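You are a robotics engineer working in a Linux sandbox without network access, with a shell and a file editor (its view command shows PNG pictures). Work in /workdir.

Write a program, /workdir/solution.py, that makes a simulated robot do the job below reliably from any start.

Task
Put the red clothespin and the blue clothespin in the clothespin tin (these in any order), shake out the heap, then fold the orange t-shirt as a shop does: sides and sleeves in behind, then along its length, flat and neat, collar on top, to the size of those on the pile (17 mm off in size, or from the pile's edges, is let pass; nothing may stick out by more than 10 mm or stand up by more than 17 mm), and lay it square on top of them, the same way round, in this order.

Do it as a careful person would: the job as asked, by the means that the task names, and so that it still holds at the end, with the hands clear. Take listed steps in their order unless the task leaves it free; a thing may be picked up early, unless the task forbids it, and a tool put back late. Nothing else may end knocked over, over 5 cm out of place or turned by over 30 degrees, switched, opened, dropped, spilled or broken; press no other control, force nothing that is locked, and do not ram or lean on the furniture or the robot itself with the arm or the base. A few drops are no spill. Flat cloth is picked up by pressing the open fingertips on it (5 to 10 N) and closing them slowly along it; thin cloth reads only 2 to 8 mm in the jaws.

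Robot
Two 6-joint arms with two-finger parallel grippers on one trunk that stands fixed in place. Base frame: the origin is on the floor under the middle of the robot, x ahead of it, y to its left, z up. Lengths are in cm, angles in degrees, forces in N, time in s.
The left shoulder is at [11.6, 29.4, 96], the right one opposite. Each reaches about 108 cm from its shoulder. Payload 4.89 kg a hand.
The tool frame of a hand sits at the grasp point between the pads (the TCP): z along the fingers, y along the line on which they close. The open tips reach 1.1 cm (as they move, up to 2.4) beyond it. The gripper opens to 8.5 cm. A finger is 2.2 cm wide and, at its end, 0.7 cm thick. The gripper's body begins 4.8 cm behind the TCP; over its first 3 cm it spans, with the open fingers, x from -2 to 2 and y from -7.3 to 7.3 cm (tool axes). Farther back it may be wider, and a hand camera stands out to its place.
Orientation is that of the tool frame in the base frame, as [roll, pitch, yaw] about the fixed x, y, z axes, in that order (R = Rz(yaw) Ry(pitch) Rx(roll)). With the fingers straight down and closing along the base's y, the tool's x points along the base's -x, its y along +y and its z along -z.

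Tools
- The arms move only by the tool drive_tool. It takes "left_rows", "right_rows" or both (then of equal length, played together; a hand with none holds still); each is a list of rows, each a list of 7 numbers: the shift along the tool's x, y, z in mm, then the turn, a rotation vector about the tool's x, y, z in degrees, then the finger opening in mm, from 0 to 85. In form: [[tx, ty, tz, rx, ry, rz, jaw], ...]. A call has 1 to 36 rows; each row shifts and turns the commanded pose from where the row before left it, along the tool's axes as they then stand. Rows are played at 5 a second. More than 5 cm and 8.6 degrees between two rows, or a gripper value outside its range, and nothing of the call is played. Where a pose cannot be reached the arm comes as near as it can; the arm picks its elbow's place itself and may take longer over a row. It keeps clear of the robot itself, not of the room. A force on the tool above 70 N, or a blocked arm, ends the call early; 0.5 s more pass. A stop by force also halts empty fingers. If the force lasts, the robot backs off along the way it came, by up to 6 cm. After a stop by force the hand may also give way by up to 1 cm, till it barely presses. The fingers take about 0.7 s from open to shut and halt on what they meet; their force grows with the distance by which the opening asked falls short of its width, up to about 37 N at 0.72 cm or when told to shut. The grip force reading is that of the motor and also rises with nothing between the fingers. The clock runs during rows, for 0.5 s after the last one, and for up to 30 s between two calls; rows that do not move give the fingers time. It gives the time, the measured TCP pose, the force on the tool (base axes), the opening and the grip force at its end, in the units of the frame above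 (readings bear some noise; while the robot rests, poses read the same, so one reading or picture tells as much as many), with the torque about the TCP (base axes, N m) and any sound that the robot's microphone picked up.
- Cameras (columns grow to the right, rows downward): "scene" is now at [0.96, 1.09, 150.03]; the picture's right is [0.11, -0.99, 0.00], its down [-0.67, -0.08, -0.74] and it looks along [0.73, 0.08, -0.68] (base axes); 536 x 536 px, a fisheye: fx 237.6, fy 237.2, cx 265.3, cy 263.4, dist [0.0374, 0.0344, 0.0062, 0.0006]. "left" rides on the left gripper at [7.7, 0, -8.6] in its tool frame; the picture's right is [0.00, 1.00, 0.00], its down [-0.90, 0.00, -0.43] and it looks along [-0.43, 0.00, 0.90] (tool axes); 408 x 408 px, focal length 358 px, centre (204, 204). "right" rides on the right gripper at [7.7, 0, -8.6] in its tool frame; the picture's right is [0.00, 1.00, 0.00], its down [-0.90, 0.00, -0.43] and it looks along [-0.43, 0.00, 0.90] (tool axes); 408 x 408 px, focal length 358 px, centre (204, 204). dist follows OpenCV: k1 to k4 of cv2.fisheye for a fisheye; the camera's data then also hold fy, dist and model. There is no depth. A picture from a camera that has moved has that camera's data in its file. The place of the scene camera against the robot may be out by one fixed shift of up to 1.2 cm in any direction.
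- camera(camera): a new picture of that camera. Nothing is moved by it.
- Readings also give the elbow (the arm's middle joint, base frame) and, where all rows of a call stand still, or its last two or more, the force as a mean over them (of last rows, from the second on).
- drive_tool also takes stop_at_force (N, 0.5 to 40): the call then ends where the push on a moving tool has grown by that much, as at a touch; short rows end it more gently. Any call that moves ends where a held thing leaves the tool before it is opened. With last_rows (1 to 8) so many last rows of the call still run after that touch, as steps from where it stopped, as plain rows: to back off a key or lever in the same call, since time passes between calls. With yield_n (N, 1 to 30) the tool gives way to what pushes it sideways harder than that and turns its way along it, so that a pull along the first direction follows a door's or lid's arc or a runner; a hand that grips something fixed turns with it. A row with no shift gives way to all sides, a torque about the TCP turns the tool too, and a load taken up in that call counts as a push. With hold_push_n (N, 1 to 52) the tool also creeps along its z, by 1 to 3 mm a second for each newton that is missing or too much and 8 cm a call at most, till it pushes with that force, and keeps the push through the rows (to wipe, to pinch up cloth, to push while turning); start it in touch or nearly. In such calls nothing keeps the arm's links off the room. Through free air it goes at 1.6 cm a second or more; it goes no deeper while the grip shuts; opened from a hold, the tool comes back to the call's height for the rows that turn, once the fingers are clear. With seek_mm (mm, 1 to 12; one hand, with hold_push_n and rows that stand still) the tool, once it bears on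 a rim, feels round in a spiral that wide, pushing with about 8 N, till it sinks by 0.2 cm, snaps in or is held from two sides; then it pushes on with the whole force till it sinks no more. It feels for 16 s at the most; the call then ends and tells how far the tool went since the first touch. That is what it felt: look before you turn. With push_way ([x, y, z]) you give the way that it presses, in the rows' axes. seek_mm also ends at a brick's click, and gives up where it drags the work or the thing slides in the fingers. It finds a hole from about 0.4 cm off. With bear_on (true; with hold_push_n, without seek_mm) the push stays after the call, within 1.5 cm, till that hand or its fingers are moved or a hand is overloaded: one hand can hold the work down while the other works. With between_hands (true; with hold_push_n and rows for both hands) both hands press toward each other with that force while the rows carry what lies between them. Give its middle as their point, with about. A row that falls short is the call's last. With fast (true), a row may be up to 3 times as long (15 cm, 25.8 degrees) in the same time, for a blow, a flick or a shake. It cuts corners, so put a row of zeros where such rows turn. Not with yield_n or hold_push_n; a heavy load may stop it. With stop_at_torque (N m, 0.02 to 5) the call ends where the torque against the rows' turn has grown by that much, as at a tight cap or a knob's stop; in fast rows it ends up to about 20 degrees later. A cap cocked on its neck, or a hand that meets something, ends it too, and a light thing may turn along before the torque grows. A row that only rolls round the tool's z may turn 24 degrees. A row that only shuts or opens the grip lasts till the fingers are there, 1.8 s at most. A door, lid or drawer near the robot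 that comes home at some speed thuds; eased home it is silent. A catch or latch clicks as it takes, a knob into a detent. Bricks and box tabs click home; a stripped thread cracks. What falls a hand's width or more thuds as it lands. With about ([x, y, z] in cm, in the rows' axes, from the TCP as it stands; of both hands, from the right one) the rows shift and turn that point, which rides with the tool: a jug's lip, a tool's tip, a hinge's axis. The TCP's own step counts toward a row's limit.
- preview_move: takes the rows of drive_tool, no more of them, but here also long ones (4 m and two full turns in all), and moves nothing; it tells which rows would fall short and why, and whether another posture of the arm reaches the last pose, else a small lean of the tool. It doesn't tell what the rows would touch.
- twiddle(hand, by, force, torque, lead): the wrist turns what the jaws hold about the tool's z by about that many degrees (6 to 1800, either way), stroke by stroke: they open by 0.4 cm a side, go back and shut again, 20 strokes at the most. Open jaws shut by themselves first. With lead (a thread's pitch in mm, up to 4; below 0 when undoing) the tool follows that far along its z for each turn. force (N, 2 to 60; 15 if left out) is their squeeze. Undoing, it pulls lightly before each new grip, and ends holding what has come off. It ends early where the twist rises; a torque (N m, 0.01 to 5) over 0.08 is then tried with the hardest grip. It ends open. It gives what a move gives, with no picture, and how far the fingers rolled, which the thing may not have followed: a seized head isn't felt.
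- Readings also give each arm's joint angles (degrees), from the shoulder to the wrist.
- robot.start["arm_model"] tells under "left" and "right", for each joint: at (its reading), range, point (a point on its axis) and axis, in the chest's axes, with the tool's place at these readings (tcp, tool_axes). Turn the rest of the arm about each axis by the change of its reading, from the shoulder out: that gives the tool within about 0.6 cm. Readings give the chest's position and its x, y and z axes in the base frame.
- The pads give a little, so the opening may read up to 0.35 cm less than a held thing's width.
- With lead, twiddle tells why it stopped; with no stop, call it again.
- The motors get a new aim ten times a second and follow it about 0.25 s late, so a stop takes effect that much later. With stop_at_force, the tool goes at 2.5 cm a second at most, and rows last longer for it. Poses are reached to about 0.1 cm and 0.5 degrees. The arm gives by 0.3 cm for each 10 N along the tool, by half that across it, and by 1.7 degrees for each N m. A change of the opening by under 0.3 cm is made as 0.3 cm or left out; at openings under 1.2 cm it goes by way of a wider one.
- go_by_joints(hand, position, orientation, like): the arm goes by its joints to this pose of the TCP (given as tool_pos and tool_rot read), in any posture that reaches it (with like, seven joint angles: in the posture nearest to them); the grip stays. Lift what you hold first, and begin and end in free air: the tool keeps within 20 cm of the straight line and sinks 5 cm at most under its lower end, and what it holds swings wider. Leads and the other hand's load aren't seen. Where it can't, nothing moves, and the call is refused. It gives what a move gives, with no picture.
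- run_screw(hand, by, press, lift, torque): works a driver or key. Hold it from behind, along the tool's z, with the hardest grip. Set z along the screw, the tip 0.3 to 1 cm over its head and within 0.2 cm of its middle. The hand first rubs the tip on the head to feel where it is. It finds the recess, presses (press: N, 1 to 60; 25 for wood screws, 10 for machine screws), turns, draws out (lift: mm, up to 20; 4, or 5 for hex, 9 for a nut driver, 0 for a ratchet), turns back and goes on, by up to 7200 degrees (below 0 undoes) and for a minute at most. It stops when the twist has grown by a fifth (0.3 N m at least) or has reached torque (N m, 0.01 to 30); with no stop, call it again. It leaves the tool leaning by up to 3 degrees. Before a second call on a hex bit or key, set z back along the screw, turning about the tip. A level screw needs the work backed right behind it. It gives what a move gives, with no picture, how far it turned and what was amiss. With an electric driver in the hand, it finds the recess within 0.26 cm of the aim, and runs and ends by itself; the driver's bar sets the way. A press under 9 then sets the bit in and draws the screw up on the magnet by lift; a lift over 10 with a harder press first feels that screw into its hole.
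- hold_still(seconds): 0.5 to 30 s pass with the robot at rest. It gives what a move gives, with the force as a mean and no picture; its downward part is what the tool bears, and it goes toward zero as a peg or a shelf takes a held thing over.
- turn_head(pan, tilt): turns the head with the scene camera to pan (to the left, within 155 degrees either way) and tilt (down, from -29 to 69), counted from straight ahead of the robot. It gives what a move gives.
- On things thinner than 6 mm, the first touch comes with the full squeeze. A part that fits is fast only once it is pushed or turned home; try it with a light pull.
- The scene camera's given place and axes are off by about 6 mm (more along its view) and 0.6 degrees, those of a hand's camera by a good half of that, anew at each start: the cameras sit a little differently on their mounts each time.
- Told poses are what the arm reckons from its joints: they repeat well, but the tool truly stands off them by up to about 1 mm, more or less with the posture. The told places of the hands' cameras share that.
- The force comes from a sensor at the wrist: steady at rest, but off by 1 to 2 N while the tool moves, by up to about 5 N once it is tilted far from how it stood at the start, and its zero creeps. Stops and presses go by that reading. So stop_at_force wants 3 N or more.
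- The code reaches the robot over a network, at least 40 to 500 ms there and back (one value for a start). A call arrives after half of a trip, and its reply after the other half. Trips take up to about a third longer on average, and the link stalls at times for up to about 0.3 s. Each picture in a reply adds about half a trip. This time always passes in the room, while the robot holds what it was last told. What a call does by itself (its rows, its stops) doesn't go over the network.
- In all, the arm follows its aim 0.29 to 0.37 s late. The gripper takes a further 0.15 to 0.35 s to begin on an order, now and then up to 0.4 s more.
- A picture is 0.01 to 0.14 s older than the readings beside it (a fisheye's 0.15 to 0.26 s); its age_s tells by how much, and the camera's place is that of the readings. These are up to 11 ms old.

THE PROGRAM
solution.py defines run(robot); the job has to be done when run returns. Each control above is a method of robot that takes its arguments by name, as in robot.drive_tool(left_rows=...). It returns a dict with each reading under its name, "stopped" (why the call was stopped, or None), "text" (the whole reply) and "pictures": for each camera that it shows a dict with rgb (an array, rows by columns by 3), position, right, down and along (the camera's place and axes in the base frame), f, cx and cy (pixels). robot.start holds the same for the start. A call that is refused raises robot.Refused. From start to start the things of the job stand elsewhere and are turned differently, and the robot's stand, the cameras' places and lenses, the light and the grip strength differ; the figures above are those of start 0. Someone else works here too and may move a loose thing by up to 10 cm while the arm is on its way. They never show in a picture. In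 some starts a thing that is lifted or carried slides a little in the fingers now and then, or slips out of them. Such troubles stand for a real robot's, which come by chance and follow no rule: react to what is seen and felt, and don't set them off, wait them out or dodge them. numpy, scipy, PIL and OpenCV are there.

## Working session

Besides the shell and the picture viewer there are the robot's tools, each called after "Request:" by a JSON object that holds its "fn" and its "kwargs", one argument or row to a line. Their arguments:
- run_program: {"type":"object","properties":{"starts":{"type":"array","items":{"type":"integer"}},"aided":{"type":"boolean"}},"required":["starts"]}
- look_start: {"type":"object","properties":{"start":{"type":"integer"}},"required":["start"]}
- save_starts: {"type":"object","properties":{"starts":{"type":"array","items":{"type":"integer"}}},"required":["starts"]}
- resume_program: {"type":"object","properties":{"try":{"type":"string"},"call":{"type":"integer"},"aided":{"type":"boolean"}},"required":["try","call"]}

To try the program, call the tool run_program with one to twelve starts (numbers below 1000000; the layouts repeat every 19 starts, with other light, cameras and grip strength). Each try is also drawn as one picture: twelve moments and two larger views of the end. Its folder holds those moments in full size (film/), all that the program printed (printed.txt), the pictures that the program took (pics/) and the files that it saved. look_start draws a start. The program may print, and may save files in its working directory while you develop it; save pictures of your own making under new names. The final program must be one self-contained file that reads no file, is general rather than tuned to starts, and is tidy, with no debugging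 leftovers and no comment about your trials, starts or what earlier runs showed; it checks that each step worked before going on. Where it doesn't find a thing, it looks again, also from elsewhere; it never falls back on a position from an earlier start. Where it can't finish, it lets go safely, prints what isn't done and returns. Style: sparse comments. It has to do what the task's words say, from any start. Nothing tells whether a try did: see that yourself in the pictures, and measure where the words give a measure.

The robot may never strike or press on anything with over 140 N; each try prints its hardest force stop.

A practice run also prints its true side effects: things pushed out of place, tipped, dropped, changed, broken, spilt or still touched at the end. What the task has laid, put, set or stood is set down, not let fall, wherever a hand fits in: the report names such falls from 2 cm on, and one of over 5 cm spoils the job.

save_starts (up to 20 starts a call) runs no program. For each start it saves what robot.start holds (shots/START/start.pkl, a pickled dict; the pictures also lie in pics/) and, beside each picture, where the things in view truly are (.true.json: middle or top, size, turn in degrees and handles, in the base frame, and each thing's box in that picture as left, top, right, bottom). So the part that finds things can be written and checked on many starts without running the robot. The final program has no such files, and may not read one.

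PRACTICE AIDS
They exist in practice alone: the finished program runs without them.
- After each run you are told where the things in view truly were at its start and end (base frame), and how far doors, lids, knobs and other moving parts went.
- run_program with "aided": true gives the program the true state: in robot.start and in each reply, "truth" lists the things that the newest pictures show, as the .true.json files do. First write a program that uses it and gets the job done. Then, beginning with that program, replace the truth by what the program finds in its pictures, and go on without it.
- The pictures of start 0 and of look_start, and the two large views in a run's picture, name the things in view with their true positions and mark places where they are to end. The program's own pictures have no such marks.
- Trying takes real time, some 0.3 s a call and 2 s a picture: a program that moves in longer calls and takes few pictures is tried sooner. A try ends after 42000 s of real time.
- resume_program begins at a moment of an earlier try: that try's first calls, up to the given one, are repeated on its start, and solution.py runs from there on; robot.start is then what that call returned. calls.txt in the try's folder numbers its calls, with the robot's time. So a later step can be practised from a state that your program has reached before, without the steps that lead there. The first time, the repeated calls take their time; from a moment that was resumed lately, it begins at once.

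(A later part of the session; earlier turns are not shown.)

View /tmp/o.png

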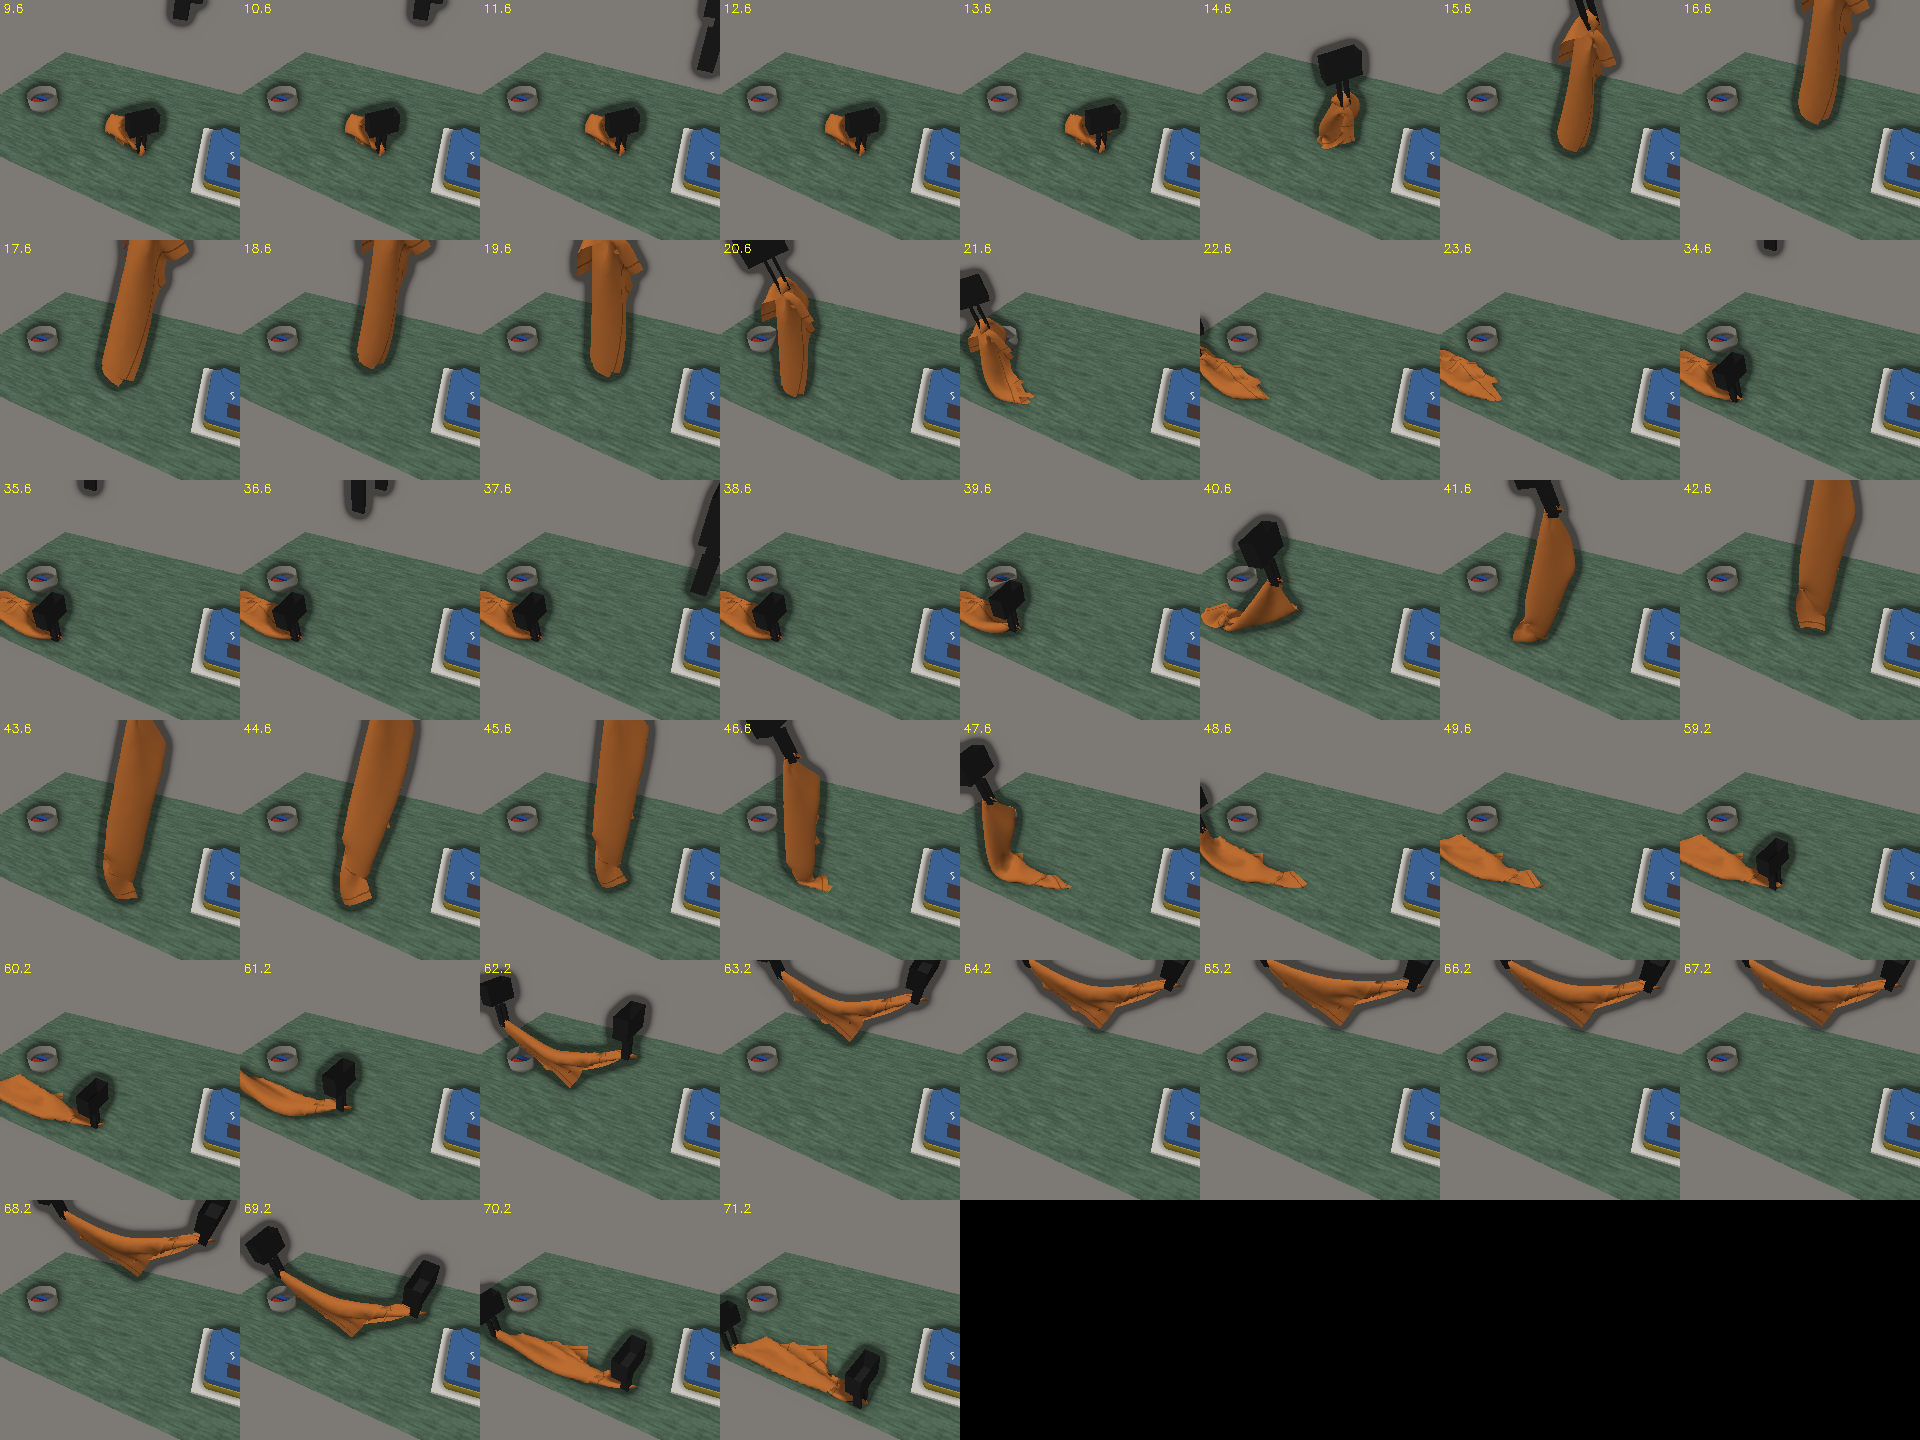

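```bash
cd /workdir; ls; ls dev dev/src runs | head -120; wc -l dev/src/*.py dev/*.py
```

```text
dev
pics
runs
shots
solution.py
start0
dev:
build.py
cloth.py
devmain.py
e1.py
e2.py
e3.py
geo.py
jit.py
kin.py
lib0.py
mock.py
mounts.pkl
old_handle.py
sheet.py
sheet2.py
sim.py
sol.py
src
t2.py
t_pins.py
util.py
world.py

dev/src:
00_core.py
05_calib.py
10_pins.py
20_sight.py
30_hands.py
40_unfold.py

runs:
002_start2
003_start0
004_start0
004_start1
004_start10
004_start11
004_start2
004_start3
004_start4
004_start5
004_start6
004_start7
004_start8
004_start9
005_start0
005_start1
005_start10
005_start11
005_start2
005_start3
005_start4
005_start5
005_start6
005_start7
005_start8
005_start9
   392 dev/src/00_core.py
    43 dev/src/05_calib.py
    59 dev/src/10_pins.py
   114 dev/src/20_sight.py
   127 dev/src/30_hands.py
   212 dev/src/40_unfold.py
    11 dev/build.py
   224 dev/cloth.py
    12 dev/devmain.py
    19 dev/e1.py
    52 dev/e2.py
   104 dev/e3.py
    24 dev/geo.py
   146 dev/jit.py
    27 dev/kin.py
    71 dev/lib0.py
    33 dev/mock.py
    38 dev/old_handle.py
    12 dev/sheet.py
     9 dev/sheet2.py
    18 dev/sim.py
   949 dev/sol.py
    13 dev/t2.py
    18 dev/t_pins.py
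    30 dev/util.py
   237 dev/world.py
  2994 total
```

```bash
cd /workdir; cat dev/src/00_core.py dev/src/05_calib.py dev/src/10_pins.py
```

```text
import contextlib
import copy
import itertools

import cv2
import numpy as np
from scipy import ndimage, optimize, spatial
from scipy.spatial.transform import Rotation
import time, pickle  #dbg
T0 = time.time()  #dbg
V = {}  #dbg

HANDS = ("left", "right")
OTHER = {"left": "right", "right": "left"}
SIDE = {"left": 1.0, "right": -1.0}
TABLE_Z = 74.0
TABLE = (58.0, 126.0, -59.0, 59.0)
TIP = 2.4
GIVE = 0.03
UP = np.array([0.0, 0.0, 1.0])


class Trouble(Exception):
    """A step could not be carried out."""


def unit(v):
    v = np.asarray(v, float)
    return v / (np.linalg.norm(v, axis=-1, keepdims=True) + 1e-12)


def heading(v):
    return float(np.degrees(np.arctan2(v[1], v[0])))


def way(angle):
    return np.array([np.cos(np.radians(angle)), np.sin(np.radians(angle))])


def wrap(angle, period=360.0):
    return (angle + period / 2) % period - period / 2


def above(xy, height=0.0):
    return np.array([xy[0], xy[1], TABLE_Z + height])


def turn(axis, angle):
    return Rotation.from_rotvec(unit(axis) * np.radians(angle)).as_matrix()


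def fingers_down(yaw=0.0, lean=0.0, toward=None):
    """Tool axes; at yaw 0 the jaws close along y. The tips lean toward the given heading."""
    x, y = way(yaw if toward is None else toward)
    return turn([y, -x, 0], lean) @ turn(UP, yaw) @ np.diag([-1.0, 1.0, -1.0])


def attitude(rot):
    """Lean (a level rotation vector) and yaw of tool axes, in degrees."""
    lean = unit(np.cross(-UP, rot[:, 2])) * np.arccos(np.clip(-rot[2, 2], -1, 1))
    upright = Rotation.from_rotvec(-lean).as_matrix() @ rot
    return np.array([*np.degrees(lean[:2]), heading(-upright[:, 0])])


def blend(first, second, share):
    """Tool axes in between; the yaw never passes through half a turn, where the wrist ends."""
    x, y, yaw = (1 - share) * attitude(first) + share * attitude(second)
    return Rotation.from_rotvec([x, y, 0], degrees=True).as_matrix() @ fingers_down(yaw)


def angle_between(first, second):
    return np.degrees(np.arccos(np.clip((np.trace(first.T @ second) - 1) / 2, -1, 1)))


class Arm:
    """Kinematics of one arm, from the robot's own model."""

    def __init__(self, model, chest):
        self.used = [i for i, axis in enumerate(model["axis"]) if np.any(axis)]
        self.zero = np.radians(np.array(model["at"])[self.used])
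        self.limits = np.radians(np.array(model["range"])[self.used])
        self.points = np.array(model["point"])[self.used] + chest
        self.axes = unit(np.array(model["axis"])[self.used])
        self.tcp = np.array(model["tcp"]) + chest
        self.tool = Rotation.from_matrix(np.array(model["tool_axes"]).T).as_matrix()
        self.foot = self.points[0, :2]

    def forward(self, q):
        rot, shift, points, axes = np.eye(3), np.zeros(3), [], []
        steps = Rotation.from_rotvec(self.axes * (q - self.zero)[:, None]).as_matrix()
        for point, axis, step in zip(self.points, self.axes, steps):
            points.append(rot @ point + shift)
            axes.append(rot @ axis)
            shift = shift + rot @ (point - step @ point)
            rot = rot @ step
        return rot @ self.tcp + shift, rot @ self.tool, np.array(points), np.array(axes)

    def solve(self, tcp, rot):
        q = self.zero.copy()
        for _ in range(40):
            here, axes_now, points, axes = self.forward(q)
            miss = np.r_[tcp - here, 30 * Rotation.from_matrix(rot @ axes_now.T).as_rotvec()]
            if np.abs(miss).max() < 0.05:
                return q
            jac = np.vstack([np.cross(axes, here - points).T, 30 * axes.T])
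            step = np.linalg.solve(jac.T @ jac + np.eye(6), jac.T @ miss)
            q = np.clip(q + step * min(1.0, 0.35 / np.abs(step).max()), *self.limits.T)
        return None

    def balls(self, tip, rot):
        """Spheres (x, y, z, radius) that cover the arm at this pose; None if it is out of reach or meets the table."""
        q = self.solve(tip - TIP * rot[:, 2], rot)
        if q is None or q[2] < np.radians(14):
            return None
        tcp, _, (_, shoulder, elbow, wrist, bend, flange), axes = self.forward(q)
        along = rot[:, 2]
        upper = elbow + axes[1] * ((shoulder - elbow) @ axes[1])
        links = ((shoulder, upper, 6), (upper, elbow, 6.5), (elbow, wrist, 4.8), (wrist, bend, 5),
                 (bend + 0.3 * (bend - flange), flange, 5), (flange - 3 * along, tcp - 9 * along, 5),
                 (tcp - 9 * along, tcp + rot @ [7.7, 0, -9.5], 3.2), (tcp + rot @ [0, -4, -6], tcp + rot @ [0, 4, -6], 2.5),
                 (tcp - 5 * along, tcp, 2.5))
        shares = np.linspace(0, 1, 9)[:, None]
        balls = np.vstack([np.c_[start + shares * (end - start), np.full(9, radius)] for start, end, radius in links])
        x, _, z, radius = balls[:-18].T
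        return None if np.any((z - radius < TABLE_Z + 1) & (x + radius > TABLE[0])) else balls

    def reaches(self, tip, rot):
        return self.balls(tip, rot) is not None


def gap(first, second):
    """Clearance between two sets of spheres."""
    if first is None or second is None:
        return -np.inf
    return (np.linalg.norm(first[:, None, :3] - second[:, :3], axis=-1) - first[:, 3:] - second[:, 3]).min()


class Picture:
    """One camera picture with its geometry."""

    def __init__(self, data, tool=None, opening=None):
        self.rgb = np.ascontiguousarray(data["rgb"], np.uint8)
        self.place = np.array(data["position"], float)
        self.axes = np.array([data["right"], data["down"], data["along"]], float).T
        self.focal = np.array([data["f"], data.get("fy", data["f"])], float)
        self.centre = np.array([data["cx"], data["cy"]], float) - 0.5
        self.dist = data["dist"] if data.get("model") == "fisheye" else None
        self.clear = np.ones(self.rgb.shape[:2], np.uint8)
        if tool is not None:
            self.hide_fingers(*tool, opening)

    def hide_fingers(self, tip, rot, opening):
        end, gap = 0.3 - 1.3 * (opening / 8.5) ** 2.8, opening / 2
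        pad = ((1.4, gap - 0.4, end), (1.4, gap + 1.2, end), (1.4, gap - 0.4, -6), (1.7, gap + 2.0, end - 3), (1.9, gap + 2.2, -6))
        knuckle = ((2.2, gap + 1.0, end - 4), (2.2, gap + 3.0, end - 4), (2.2, gap + 5.0, -6.2), (2.2, gap + 1.0, -6.2))
        for side in (1, -1):
            for part in (pad, knuckle):
                corners = np.array([(x * half, side * y, z) for x in (1, -1) for half, y, z in part])
                hull = cv2.convexHull(self.project(tip + corners @ rot.T).astype(np.int32))
                cv2.fillConvexPoly(self.clear, hull, 0)

    def project(self, points):
        local = (np.asarray(points, float) - self.place) @ self.axes
        flat, depth = local[..., :2], local[..., 2:]
        if self.dist is None:
            return self.centre + self.focal * flat / np.maximum(depth, 0.5)
        radius = np.linalg.norm(flat, axis=-1, keepdims=True) + 1e-9
        angle = np.arctan2(radius, depth)
        bent = angle * (1 + sum(k * angle ** (2 * i + 2) for i, k in enumerate(self.dist)))
        return self.centre + self.focal * flat * bent / radius

    def rays(self, pixels):
        flat = (np.asarray(pixels, float) - self.centre) / self.focal
        if self.dist is None:
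            return unit(np.concatenate([flat, np.ones_like(flat[..., :1])], -1)) @ self.axes.T
        bent = np.linalg.norm(flat, axis=-1, keepdims=True) + 1e-9
        angle = bent.copy()
        for _ in range(12):
            angle = bent / (1 + sum(k * angle ** (2 * i + 2) for i, k in enumerate(self.dist)))
        return np.concatenate([flat / bent * np.sin(angle), np.cos(angle)], -1) @ self.axes.T

    def on_plane(self, pixels, height=0.0):
        rays = self.rays(pixels)
        return (self.place + rays * (TABLE_Z + height - self.place[2]) / rays[..., 2:])[..., :2]


class Grid:
    """A map of the table seen from above: rows run along -x, columns along -y."""

    def __init__(self, box=TABLE, cell=0.2):
        self.corner, self.cell = np.array([box[1], box[3]], float), cell
        self.shape = (int((box[1] - box[0]) / cell), int((box[3] - box[2]) / cell))
        self.xy = self.place(np.stack(np.indices(self.shape), -1))

    def place(self, cells):
        return self.corner - np.asarray(cells, float) * self.cell

    def cells(self, xy):
        return (self.corner - np.asarray(xy, float)) / self.cell

    def read(self, layer, xy):
        return ndimage.map_coordinates(layer, np.moveaxis(self.cells(np.atleast_2d(xy)), -1, 0), order=1, mode="nearest")

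    def view(self, picture, height=0.0):
        """The picture laid on a level plane, and where it shows that plane."""
        points = np.dstack([self.xy, np.full(self.shape, TABLE_Z + height)])
        u, v = np.moveaxis(picture.project(points).astype(np.float32), -1, 0)
        rgb = cv2.remap(picture.rgb.astype(np.float32), u, v, cv2.INTER_LINEAR, borderMode=cv2.BORDER_REPLICATE)
        return rgb, cv2.remap(picture.clear, u, v, cv2.INTER_NEAREST) > 0


def tints(rgb):
    """Redness and blueness (log ratios to green), and brightness."""
    logs = np.log(np.asarray(rgb, np.float32) + 4)
    return logs[..., 0] - logs[..., 1], logs[..., 2] - logs[..., 1], np.max(rgb, -1)


def blobs(mask, least=1):
    count, labels, stats, _ = cv2.connectedComponentsWithStats(mask.astype(np.uint8))
    order = sorted(range(1, count), key=lambda i: -stats[i, cv2.CC_STAT_AREA])
    return [labels == i for i in order if stats[i, cv2.CC_STAT_AREA] >= least]


def disc(radius):
    return cv2.getStructuringElement(cv2.MORPH_ELLIPSE, (2 * int(radius) + 1,) * 2)


def morph(mask, operation, radius):
    return cv2.morphologyEx(mask.astype(np.uint8), operation, disc(radius)) > 0


class Rig:
    """Moves the hands by fingertip poses in the base frame, and takes pictures."""

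    def __init__(self, robot):
        self.robot, self.now = robot, robot.start
        chest = np.array(self.now["chest position"], float)
        model = self.now.get("arm_model") or DEV_MODEL  #dbg
        self.arms = {h: Arm(model[h], chest) for h in HANDS}  #dbg
        #rel self.arms = {h: Arm(self.now["arm_model"][h], chest) for h in HANDS}
        self.jaw = {h: min(85.0, 10 * self.width(h)) for h in HANDS}
        self.mount = {h: np.zeros(6) for h in HANDS}
        self.shots, self.truth = 0, {}  #dbg
        for h in HANDS:  #dbg
            if self.now[h + "_finger_force"] > 8: self.jaw[h] = 0.0  #dbg

    def pose(self, hand):
        rot = Rotation.from_euler("xyz", self.now[hand + "_tool_rot"], degrees=True).as_matrix()
        return np.array(self.now[hand + "_tool_pos"], float) + TIP * rot[:, 2], rot

    def tip(self, hand):
        return self.pose(hand)[0]

    def width(self, hand):
        return float(self.now[hand + "_grip_width"])

    def force(self, hand):
        return np.array(self.now[hand + "_contact_force"], float)

    def give(self, hand):
        """How far the commanded pose lies beyond a hand that presses on the table."""
        push = self.force(hand)[2]
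        pressing = push > 2 and self.tip(hand)[2] < TABLE_Z + 8
        return -UP * min(push * GIVE, 0.45) * pressing

    def play(self, tracks, **options):
        """Plays one (tip, axes, jaw) per row and hand; tells why it stopped, if it did."""
        for first in range(0, len(next(iter(tracks.values()))), 36):
            rows = {}
            for hand, track in tracks.items():
                tip, rot = self.pose(hand)
                tip = tip + self.give(hand)
                rows[hand + "_rows"] = []
                for new_tip, new_rot, jaw in track[first:first + 36]:
                    shift = rot.T @ (new_tip - tip - TIP * (new_rot[:, 2] - rot[:, 2]))
                    twist = Rotation.from_matrix(rot.T @ new_rot).as_rotvec(degrees=True)
                    rows[hand + "_rows"].append([float(v) for v in (*10 * shift, *twist, np.clip(jaw, 0, 85))])
                    tip, rot, self.jaw[hand] = new_tip, new_rot, jaw
            self.now = self.robot.drive_tool(**rows, **options)
            for hand in tracks: self.say("  drive%d %s" % (len(rows[hand + "_rows"]), options or ""), hand)  #dbg
            if self.now["stopped"]: print("  stopped:", self.now["stopped"])  #dbg
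            extra = [l for l in self.now["text"].split("\n") if not l.startswith(("t:", "left_", "right_", "left joints", "right joints", "chest", "head", "truth", "stopped"))]  #dbg
            if extra: print("  text:", extra)  #dbg
            if self.now["stopped"] or "out of reach" in self.now["text"]:
                return self.now["stopped"] or "out of reach"
        return None

    def tracks(self, routes, step=4.5, swing=8.3, start=None):
        """Rows through the waypoints (tip, axes, jaw) of each hand; None keeps a value."""
        last = {h: (*(start[h] if start else self.pose(h)), self.jaw[h]) for h in routes}
        tracks = {h: [] for h in routes}
        for k in range(max(len(route) for route in routes.values())):
            goal, count = {}, 1
            for hand, route in routes.items():
                given = [*(route[k] if k < len(route) else ()), None, None, None]
                goal[hand] = [old if new is None else np.array(new, float) for old, new in zip(last[hand], given)]
                change = attitude(goal[hand][1]) - attitude(last[hand][1])
                length = np.linalg.norm(goal[hand][0] - last[hand][0]) + TIP * np.radians(np.linalg.norm(change[:2]))
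                count = max(count, int(np.ceil(max(length / step, np.linalg.norm(change) / swing))))
            while True:
                shares = np.linspace(0, 1, count + 1)
                rots = {h: [blend(last[h][1], goal[h][1], u) for u in shares] for h in routes}
                if all(angle_between(a, b) <= swing for h in routes for a, b in zip(rots[h], rots[h][1:])):
                    break
                count += 1
            for hand in routes:
                tip, (new_tip, _, jaw) = last[hand][0], goal[hand]
                tracks[hand] += [(tip + u * (new_tip - tip), rot, float(jaw)) for u, rot in zip(shares[1:], rots[hand][1:])]
            last = goal
        return tracks

    def clear(self, routes, start=None, margin=3.0):
        """Whether the arms can follow the routes and keep off each other. Arms not in start don't count."""
        poses = dict(start or {h: self.pose(h) for h in HANDS})
        balls = {h: self.arms[h].balls(*pose) for h, pose in poses.items()}
        if len(balls) == 2 and not start:
            margin = min(margin, max(gap(*balls.values()), 0.5) - 0.5)
        tracks = self.tracks(routes, 7, 18, poses)
        for row in reversed(list(zip(*tracks.values()))):
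            balls.update({h: self.arms[h].balls(tip, rot) for h, (tip, rot, _) in zip(tracks, row)})
            if any(balls[h] is None for h in tracks):
                return False
            if len(balls) == 2 and all(b is not None for b in balls.values()) and gap(*balls.values()) < margin:
                return False
        return True

    def rest(self, hand):
        return above((56, 44 * SIDE[hand]), 30), fingers_down(attitude(self.pose(hand)[1])[2])

    def travel(self, goals):
        """Brings empty hands to their goals through free air; a hand without one makes way if need be."""
        rise = {h: [(above(self.tip(h), 9),)] for h in HANDS if self.tip(h)[2] < TABLE_Z + 6.5}
        rest = {h: self.rest(h) for h in HANDS}
        plans = [{h: [goals[h]] for h in goals}, {h: [goals.get(h, rest[h])] for h in HANDS}]
        for first in HANDS:
            plans.append({h: [goals.get(h, rest[h])] if h == first else [(), goals.get(h, ())] for h in HANDS})
            plans.append({h: [rest[h]] * (1 if h == first else 2) + [goals.get(h, ())] for h in HANDS})
        for margin in (7.0, 2.5):
            for plan in plans:
                routes = {h: rise.get(h, [()] * bool(rise)) + plan.get(h, []) for h in HANDS if h in plan or h in rise}
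                if self.clear(routes, margin=margin):
                    stopped = self.move(routes)
                    if stopped:
                        raise Trouble(stopped)
                    return
        raise Trouble("no clear way for the arms")

    def move(self, routes, step=4.5, swing=8.3, **options):
        return self.play(self.tracks(routes, step, swing), **options)

    def go(self, hand, tip=None, rot=None, jaw=None, **options):
        return self.move({hand: [(tip, rot, jaw)]}, **options)

    def set_jaws(self, hands, openings, **options):
        rows = [[0.0] * 6 + [float(jaw)] for jaw in openings]
        self.now = self.robot.drive_tool(**{h + "_rows": rows for h in hands}, **options)
        self.jaw.update({h: float(openings[-1]) for h in hands})
        for hand in hands: self.say("  jaws %s %s" % (list(openings), options or ""), hand)  #dbg
        if self.now["stopped"]: print("  stopped:", self.now["stopped"])  #dbg

    def look(self, camera):
        reply = self.robot.camera(camera=camera)
        data = reply["pictures"][camera]
        self.keep(camera, reply)  #dbg
        if camera == "scene":
            return Picture(data)
        picture = remounted(Picture(data), self.mount[camera])
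        picture.hide_fingers(*self.pose(camera), self.width(camera))
        return picture

    def keep(self, camera, reply):  #dbg
        things = reply.get("truth") or []  #dbg
        things = things.get("things") if isinstance(things, dict) else things  #dbg
        fresh = {t["name"]: t for t in things}  #dbg
        self.truth.update(fresh)  #dbg
        if "mesh" in fresh: self.shots += 1; return  #dbg
        with open("shot_%03d_%s.pkl" % (self.shots, camera), "wb") as f:  #dbg
            pickle.dump({"camera": camera, "data": reply["pictures"][camera], "truth": fresh, "mount": dict(self.mount), "now": {k: v for k, v in self.now.items() if k not in ("pictures", "arm_model")}}, f)  #dbg
        t = fresh.get("orange t-shirt")  #dbg
        print("  shot", self.shots, camera, t and (t["own_corners"], t["neck"], t["lies_open"], t["top_z"]))  #dbg
        self.shots += 1  #dbg

    def say(self, tag, hand):  #dbg
        print("[%.1f|%.0f]" % (self.now["t"], time.time() - T0), tag, hand, self.tip(hand).round(2).tolist(), self.now[hand + "_tool_rot"], "F", self.now[hand + "_contact_force"], "w", self.width(hand), self.now[hand + "_finger_force"], flush=True)  #dbg


def remounted(picture, error):
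    """The picture with its camera shifted and turned, in the camera's own axes."""
    moved = copy.copy(picture)
    moved.place = picture.place + picture.axes @ error[:3]
    moved.axes = picture.axes @ Rotation.from_rotvec(error[3:]).as_matrix()
    return moved


def table_matches(first, second):
    """Pixels of the same spots of the table's grain in two pictures."""
    grid = Grid(cell=0.1)
    maps, bare = [], np.ones(grid.shape, bool)
    for picture in (first, second):
        rgb, seen = grid.view(picture)
        red, blue, _ = tints(cv2.blur(rgb, (5, 5)))
        if not seen.any():
            return np.zeros((2, 0, 2))
        bare &= seen & morph(np.hypot(red - np.median(red[seen]), blue - np.median(blue[seen])) < 0.1, cv2.MORPH_CLOSE, 4)
        logs = np.log(rgb.mean(-1) + 4)
        maps.append(cv2.GaussianBlur(logs, (0, 0), 1.2) - cv2.GaussianBlur(logs, (0, 0), 6))
    half, search = 20, 18
    usable = ndimage.minimum_filter(bare, 2 * half + 17, mode="constant")
    spots = []
    for r, c in np.argwhere(usable[::15, ::15]) * 15:
        far = half + search
        window = maps[1][max(r - far, 0):r + far + 1, max(c - far, 0):c + far + 1]
        if window.shape != (2 * far + 1,) * 2:
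            continue
        score = cv2.matchTemplate(window, maps[0][r - half:r + half + 1, c - half:c + half + 1], cv2.TM_CCOEFF_NORMED)
        i, j = np.unravel_index(score.argmax(), score.shape)
        if score[i, j] > 0.7 and 0 < i < 2 * search and 0 < j < 2 * search:
            fine = [(a - b) / (2 * (a + b - 2 * top) - 1e-9) for a, top, b in (score[i - 1:i + 2, j], score[i, j - 1:j + 2])]
            moved = np.array([r + i - search, c + j - search]) + fine
            spots.append((first.project(above(grid.place((r, c)))), second.project(above(grid.place(moved)))))
    return np.array(spots).reshape(-1, 2, 2).swapaxes(0, 1)


def mount_error(pictures):
    """How a hand camera sits on its mount, from pictures of the table taken at several poses."""
    pairs = [(a, b, *table_matches(a, b)) for a, b in itertools.combinations(pictures, 2)]
    usual = np.array([0.35, 0.35, 0.5, 0.006, 0.006, 0.006])

    def misses(error):
        apart = [remounted(a, error).on_plane(here) - remounted(b, error).on_plane(there) for a, b, here, there in pairs]
        return np.r_[np.vstack(apart).ravel() / 0.04, error / usual]

    fit = optimize.least_squares(misses, np.zeros(6), x_scale=usual, loss="soft_l1")
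    print("calib", [len(p[2]) for p in pairs], (fit.x / usual).round(2), np.median(np.abs(fit.fun)) * 0.04)  #dbg
    return fit.x
PIN_HEIGHT = 1.5
TIN_RADIUS, TIN_HEIGHT, TIN_FLOOR = 5.5, 5.0, 0.4


def find_pin(picture, colour, height=0.0):
    """Middle and heading of the clothespin, or None."""
    grid = Grid(cell=0.1 if picture.place[2] < TABLE_Z + 30 else 0.15)
    rgb, seen = grid.view(picture, height + 0.6 * PIN_HEIGHT)
    red, blue, _ = tints(cv2.GaussianBlur(rgb, (0, 0), 1))
    mask = (red > 0.45) & (blue > -0.12 - 0.3 * red) if colour == "red" else (blue > 0.2) & (red < -0.2)
    rim = morph(~seen, cv2.MORPH_DILATE, 2)
    for blob in blobs(morph(mask & seen, cv2.MORPH_CLOSE, 0.5 / grid.cell), 5 / grid.cell ** 2):
        middle, sides, angle = cv2.minAreaRect(grid.xy[blob].astype(np.float32))
        if 5.5 < max(sides) < 9.5 and min(sides) < 3.6 and not (blob & rim).any():
            spread = np.cov(grid.xy[blob].T)
            along = np.linalg.eigh(spread)[1][:, 1]
            mean = grid.xy[blob].mean(0)
            return mean + along * ((middle - mean) @ along), heading(along)
    return None


def find_tin(picture):
    """Middle of the tin, from the fit of its outline, or None."""
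    grid = Grid(cell=0.4)
    red, blue, light = tints(cv2.GaussianBlur(picture.rgb.astype(np.float32), (0, 0), 1))
    ground, seen = grid.view(picture)
    ground_red = tints(ground)[0][seen]
    if ground_red.size < 200:
        return None
    green = np.percentile(ground_red, 20)
    grey = (red > green + 0.16) & (red < green + 0.45) & (blue > -0.5) & (blue < 0.15)
    bare = (red < green + 0.16) & (blue < 0.1)
    vote = (grey.astype(np.float32) - bare) * picture.clear
    ring = np.array([way(a) for a in range(0, 360, 10)])

    def outline(middle, radius):
        points = [above(middle + radius * r, z) for r in ring for z in (0.3, TIN_HEIGHT)]
        hull = cv2.convexHull(np.round(picture.project(points) * 8).astype(np.int32))
        return cv2.fillConvexPoly(np.zeros_like(picture.clear), hull, 1, shift=3) > 0

    def score(middle):
        inside = outline(middle, TIN_RADIUS)
        return vote[inside].sum() - 0.5 * vote[outline(middle, TIN_RADIUS + 0.6) & ~inside].sum()

    u, v = np.moveaxis(picture.project(np.dstack([grid.xy, np.full(grid.shape, TABLE_Z + TIN_HEIGHT)])).astype(np.float32), -1, 0)
    level = cv2.remap(vote, u, v, cv2.INTER_LINEAR)
    outer = disc(1.45 * TIN_RADIUS / grid.cell).astype(np.float32)
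    inner = disc(TIN_RADIUS / grid.cell).astype(np.float32)
    inner = np.pad(inner, (len(outer) - len(inner)) // 2)
    match = cv2.filter2D(level, -1, inner / inner.sum() - (outer - inner) / (outer - inner).sum(), borderType=cv2.BORDER_REPLICATE)
    if match.max() < 0.6:
        return None
    middle = grid.place(np.unravel_index(match.argmax(), match.shape))
    for stride in (1.0, 1.0, 0.5, 0.5, 0.25, 0.12):
        middle = max((middle + stride * np.array([i, j]) for i in (0, -1, 1) for j in (0, -1, 1)), key=score)
    inside = outline(middle, TIN_RADIUS) & (picture.clear > 0)
    return middle if bare[inside].mean() < 0.12 else None
```

```bash
cd /workdir; cat dev/src/20_sight.py dev/src/30_hands.py
```

```text
# Half the shirt's outline: along it from the hem, and across from its middle.
HEM, ARMPIT, CUFF_LOW, CUFF, SHOULDER, COLLAR_BASE, COLLAR = np.array(
    [(0, 16), (24.8, 16), (22.5, 19.2), (30.4, 25.7), (38.4, 14.7), (42, 7.2), (43.4, 6)])
HALF = np.array([(0, 0), HEM, ARMPIT, CUFF_LOW, CUFF, SHOULDER, COLLAR_BASE, COLLAR, (42.3, 3.5), (41.9, 0)])


def square_to(v):
    """The direction a quarter turn to the left."""
    return np.stack([-v[..., 1], v[..., 0]], -1)


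def placed(points, pose):
    along = way(pose[2])
    return pose[:2] + np.asarray(points, float) @ np.array([along, square_to(along)])


def local(points, pose):
    along = way(pose[2])
    return (np.asarray(points, float) - pose[:2]) @ np.array([along, square_to(along)]).T


def resampled(loop, spacing, smooth=1):
    """Evenly spaced points of a closed line, with their outward normals."""
    loop = loop if cv2.contourArea(loop.astype(np.float32), True) > 0 else loop[::-1]
    loop = np.vstack([loop, loop[:1]])
    run = np.r_[0, np.cumsum(np.linalg.norm(np.diff(loop, axis=0), axis=1))]
    marks = np.arange(spacing / 2, run[-1], spacing)
    points = np.stack([np.interp(marks, run, values) for values in loop.T], -1)
    return points, square_to(unit(np.roll(points, smooth, 0) - np.roll(points, -smooth, 0)))


PATTERN = np.vstack([HALF, HALF[-2:0:-1] * [1, -1]])
PATTERN_AREA = cv2.contourArea(PATTERN.astype(np.float32))
SEAM, SEAM_NORMAL = resampled(PATTERN, 0.8)


def orange(rgb):
    red, blue, _ = tints(rgb)
    return (red > 0.3) & (red - blue > 0.7) & (blue < -0.1 - 0.3 * red)


class Sight:
    """The shirt's outline on a level plane: what every picture that shows a place takes for cloth."""

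    grid = Grid((52, *TABLE[1:]))

    def __init__(self, pictures, height=0.3):
        grid = self.grid
        cloth, plain, shown = np.ones(grid.shape, bool), np.zeros(grid.shape, bool), np.zeros(grid.shape, bool)
        self.rgb = np.zeros((*grid.shape, 3), np.float32)  #dbg
        for picture in pictures:
            rgb, seen = grid.view(picture, height)
            self.rgb[seen] = np.where(shown[seen, None], (self.rgb[seen] + rgb[seen]) / 2, rgb[seen])  #dbg
            rgb = cv2.GaussianBlur(rgb, (0, 0), 0.7)
            dyed = orange(rgb) & seen
            parts = blobs(morph(dyed, cv2.MORPH_OPEN, 2), 25 / grid.cell ** 2)
            near = morph(morph(sum(parts, np.zeros(grid.shape)), cv2.MORPH_CLOSE, 22), cv2.MORPH_DILATE, 2)
            inside = morph(near, cv2.MORPH_ERODE, 3)
            cloth &= ~seen | (near & dyed) | (inside & (tints(rgb)[0] > -0.03))
            plain |= dyed
            shown |= seen
        found = blobs(morph(cloth & shown, cv2.MORPH_OPEN, 1), 60 / grid.cell ** 2)
        if not found:
            raise Trouble("the t-shirt is not in view")
        self.mask = ndimage.binary_fill_holes(found[0])
        self.points = grid.xy[self.mask]
        self.middle, self.area = self.points.mean(0), len(self.points) * grid.cell ** 2
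        self.depth = grid.cell * (ndimage.distance_transform_edt(self.mask) - ndimage.distance_transform_edt(~self.mask))
        self.ink = grid.xy[morph((self.depth > 0.7) & cloth & ~plain, cv2.MORPH_OPEN, 1)]
        self.whole = not (morph(self.mask, cv2.MORPH_DILATE, 2) & ~shown).any()
        loop = max(cv2.findContours(self.mask.astype(np.uint8), cv2.RETR_EXTERNAL, cv2.CHAIN_APPROX_NONE)[0], key=len)
        loop = ndimage.gaussian_filter1d(grid.place(loop[:, 0, ::-1]), 1, axis=0, mode="wrap")
        self.edge, self.normal = resampled(loop, 0.4, 2)
        self.edge += 0.6 * grid.cell * self.normal
        self.tree = spatial.cKDTree(np.c_[self.edge, 2 * self.normal])

    def misfit(self, pose):
        """For each point of the pattern's outline, how far the nearest edge of like direction is, and which."""
        return self.tree.query(np.c_[placed(SEAM, pose), 2 * placed(SEAM_NORMAL, pose * [0, 0, 1])])

    def refined(self, pose):
        for reach in (3, 2, 2, 1.5, 1.2, 1, 1, 1):
            distance, nearest = self.misfit(pose)
            points, normal = placed(SEAM, pose), self.normal[nearest]
            weight = np.exp(-0.5 * (distance / reach) ** 2)[:, None]
            rows = weight * np.c_[normal, np.radians((square_to(points - pose[:2]) * normal).sum(1))]
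            misses = weight[:, 0] * ((self.edge[nearest] - points) * normal).sum(1)
            pose = pose + np.linalg.solve(rows.T @ rows + 0.02 * np.eye(3), rows.T @ misses)
        return pose

    def beyond(self, pose):
        """The area of cloth that lies outside the pattern."""
        corners = np.round(self.grid.cells(placed(PATTERN, pose))[:, ::-1]).astype(np.int32)
        rest = cv2.polylines(cv2.fillPoly(self.mask.astype(np.uint8), [corners], 0), [corners], True, 0, 10)
        return rest.sum() * self.grid.cell ** 2

    def fits(self):
        """Poses (hem's middle, heading to the collar) at which the pattern follows the edge, best first."""
        guesses = []
        for angle in range(0, 360, 6):
            spin = np.array([0, 0, angle])
            i, j = np.nonzero(self.normal[::2] @ placed(SEAM_NORMAL, spin).T > 0.96)
            shifts = self.edge[::2][i] - placed(SEAM, spin)[j] - self.middle
            votes = ndimage.gaussian_filter(np.histogram2d(*shifts.T, 100, [(-50, 50)] * 2)[0], 1)
            peaks = np.argwhere((votes == ndimage.maximum_filter(votes, 7)) & (votes > 0.8 * votes.max()))
            guesses += [(votes[tuple(peak)], np.r_[self.middle + peak - 49.5, angle]) for peak in peaks]
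        scored = []
        for _, pose in sorted(guesses, key=lambda guess: -guess[0])[:30]:
            pose = self.refined(pose)
            if all(np.abs(placed(PATTERN, pose) - placed(PATTERN, other)).max() > 3 for _, other in scored):
                scored.append((0.8 * np.exp(-self.misfit(pose)[0] ** 2).sum() - 0.1 * self.beyond(pose), pose))
        return sorted(scored, key=lambda fit: -fit[0])


MAX_YAW = 150.0
PINCH_FORCE = 5.5


def heel(rot):
    """From the lowest edge of the fingertips to their middle."""
    return 1.1 * rot[:, 0] * np.clip(rot[2, 0] / 0.15, -1, 1)


def yaw_of(rot):
    return attitude(rot)[2]


class Hands(Rig):
    """What the hands can do with cloth."""

    def leaning(self, hand, tip, yaw, least=0):
        """A waypoint at this yaw that leans outward just enough to reach the place."""
        arm = self.arms[hand]
        for lean in range(least, 76, 5):
            rot = fingers_down(np.clip(yaw, -MAX_YAW + 15, MAX_YAW - 15), lean, heading(tip[:2] - arm.foot))
            if arm.reaches(tip + [1.5, 0, 1], rot):
                break
        return tip, rot

    def survey(self, middle=(78, 10), height=46, level=0.3):
        """The shirt as both hand cameras see it, from either side."""
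        x = min(middle[0], 70 + 0.7 * (46 - height))
        y = np.clip(middle[1], -10, 22)
        self.travel({h: (*self.leaning(h, above((x, y + SIDE[h] * max(0.45 * height, 15)), height), -90 * SIDE[h]), 85) for h in HANDS})
        sight = Sight([self.look(h) for h in HANDS], level)
        show(self, sight)  #dbg
        return sight

    def pinch_poses(self, hand, xy, closing, yaw=0.0, tips=None):
        """Poses with both fingertips level on the place, each with its cost.

        The best closes along the given heading, is near the given yaw and leans its tips along `tips`.
        """
        arm, choices = self.arms[hand], []
        out = xy - arm.foot
        for off in range(-180, 180, 15):
            turned = wrap(closing - 90 + off)
            wanted = 0 if tips is None else tips @ way(turned)
            for lean in range(-48, 49, 8):
                if abs(turned) <= MAX_YAW and np.linalg.norm(out) < 94 + 0.45 * lean * (way(turned) @ unit(out)):
                    cost = 0.7 * abs(lean - wanted) + 0.6 * abs(wrap(off, 180)) + 0.3 * max(abs(turned - yaw) - 45, 0)
                    choices.append((cost, turned, lean))
        for cost, turned, lean in sorted(choices):
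            rot = fingers_down(turned, lean)
            tip = above(xy) + heel(rot)
            balls = arm.balls(tip, rot)
            if balls is not None and arm.reaches(tip + 7 * UP, rot):
                yield cost, (tip, rot), balls

    def plan_pinch(self, grips, then=None):
        """The best poses for the grips from which the routes that `then` gives are clear, or None."""
        choices = [list(itertools.islice(self.pinch_poses(h, *grip), 60 if len(grips) > 1 else 5)) for h, grip in grips.items()]
        tries = 0
        for chosen in sorted(itertools.product(*choices), key=lambda pair: sum(c[0] for c in pair)):
            poses = {h: c[1] for h, c in zip(grips, chosen)}
            if len(chosen) == 1 or gap(chosen[0][2], chosen[1][2]) > 4:
                if then is None or self.clear(then(poses), poses):
                    return poses
                tries += 1
                if tries > 150:
                    break
        return None

    def holds(self, hand):
        return self.jaw[hand] == 0 and self.width(hand) > 0.04

    def pressed(self, hand, force):
        """Where to command a hand that touches the table so that it presses with this force."""
        return self.tip(hand) + self.give(hand) + UP * np.clip((self.force(hand)[2] - force) * GIVE, -0.35, 0.6)

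    def stroke(self, places, openings):
        """Runs the jaws through the openings, one a row; the slight sway keeps the rows short."""
        rots = {h: self.pose(h)[1] for h in places}
        self.play({h: [(tip + 0.04 * (-1) ** i * rots[h][:, 0], rots[h], jaw) for i, jaw in enumerate(openings)] for h, tip in places.items()})

    def pinch(self, poses, opening=26, thickness=0.0):
        """Presses the open fingertips on the cloth and closes them along it."""
        if any(self.holds(h) for h in HANDS):
            self.move({h: [(tip + 7 * UP, rot, opening)] for h, (tip, rot) in poses.items()})
        else:
            self.travel({h: (tip + 7 * UP, rot, opening) for h, (tip, rot) in poses.items()})
        self.move({h: [(tip + (thickness + z) * UP,) for z in (1.5, 0.4, 0)] for h, (tip, _) in poses.items()})
        self.stroke({h: self.pressed(h, PINCH_FORCE) for h in poses}, opening * np.array([1, 0.75, 0.5, 0, 0, 0]))

    def let_go(self, hands, smooth=True):
        """Opens the fingertips on the cloth, which undoes the pinch, and lifts them off it."""
        if smooth:
            self.move({h: [(above(self.tip(h), heel(self.pose(h)[1])[2] + 0.1),)] for h in hands}, step=0.6)
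            self.stroke({h: self.pressed(h, 3) for h in hands}, (0, 14, 22, 30, 30))
        else:
            self.stroke({h: self.tip(h) for h in hands}, (22, 22))

    def carry(self, routes, **options):
        """Moves what the hands hold, and makes sure that they still do."""
        stopped = self.move(routes, **options)
        if not all(self.holds(h) for h in routes):
            raise Trouble("the cloth is not in the fingers")
        if stopped and "stop_at_force" not in options:
            raise Trouble(stopped)

    def pull_taut(self):
        """Draws the hands apart until the cloth is straight between them; gives their distance."""
        line = self.tip("left") - self.tip("right")
        room = (56 - np.linalg.norm(line)) / 2
        self.carry({h: [(self.tip(h) + SIDE[h] * room * unit(line),)] for h in HANDS}, step=0.5, stop_at_force=3)
        return np.linalg.norm(self.tip("left") - self.tip("right")) - V.get("slack", 1.0)

    def shake(self, places):
        swings = [np.array([-3.0, 0, -2.0]) * k for k in (0, 2, 2, 0, 0, 2, 2, 0, 0)]
        self.play({h: [(tip + swing, self.pose(h)[1], 0) for swing in swings] for h, tip in places.items()}, fast=True)


def show(rig, sight, pose=None, marks=(), text=""):  #dbg
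    im = np.clip(sight.rgb, 0, 255).astype(np.uint8); px = lambda xy: np.round(sight.grid.cells(np.asarray(xy)[..., :2])[..., ::-1]).astype(np.int32)  #dbg
    if pose is not None:  #dbg
        for p, d in zip(px(placed(SEAM, pose)), sight.misfit(pose)[0]): cv2.circle(im, tuple(map(int, p)), 1, (0, 255, 0) if d < 1 else (255, 0, 255), -1)  #dbg
    for xy, closing, *_ in marks: cv2.polylines(im, [px([xy + 1.4 * way(closing), xy - 1.4 * way(closing)])], 0, (0, 255, 255), 2)  #dbg
    cv2.putText(im, "%.0fs A%.0f %s" % (rig.now["t"], sight.area, text), (130, 75), 0, 0.55, (255, 255, 0), 1)  #dbg
    cv2.imwrite("top_%03d.png" % rig.shots, im[55:, 20:420, ::-1] if sight.middle[1] > -20 else im[55:, 190:, ::-1]); print("SIGHT", rig.shots, round(sight.area), sight.whole, text, flush=True)  #dbg
```

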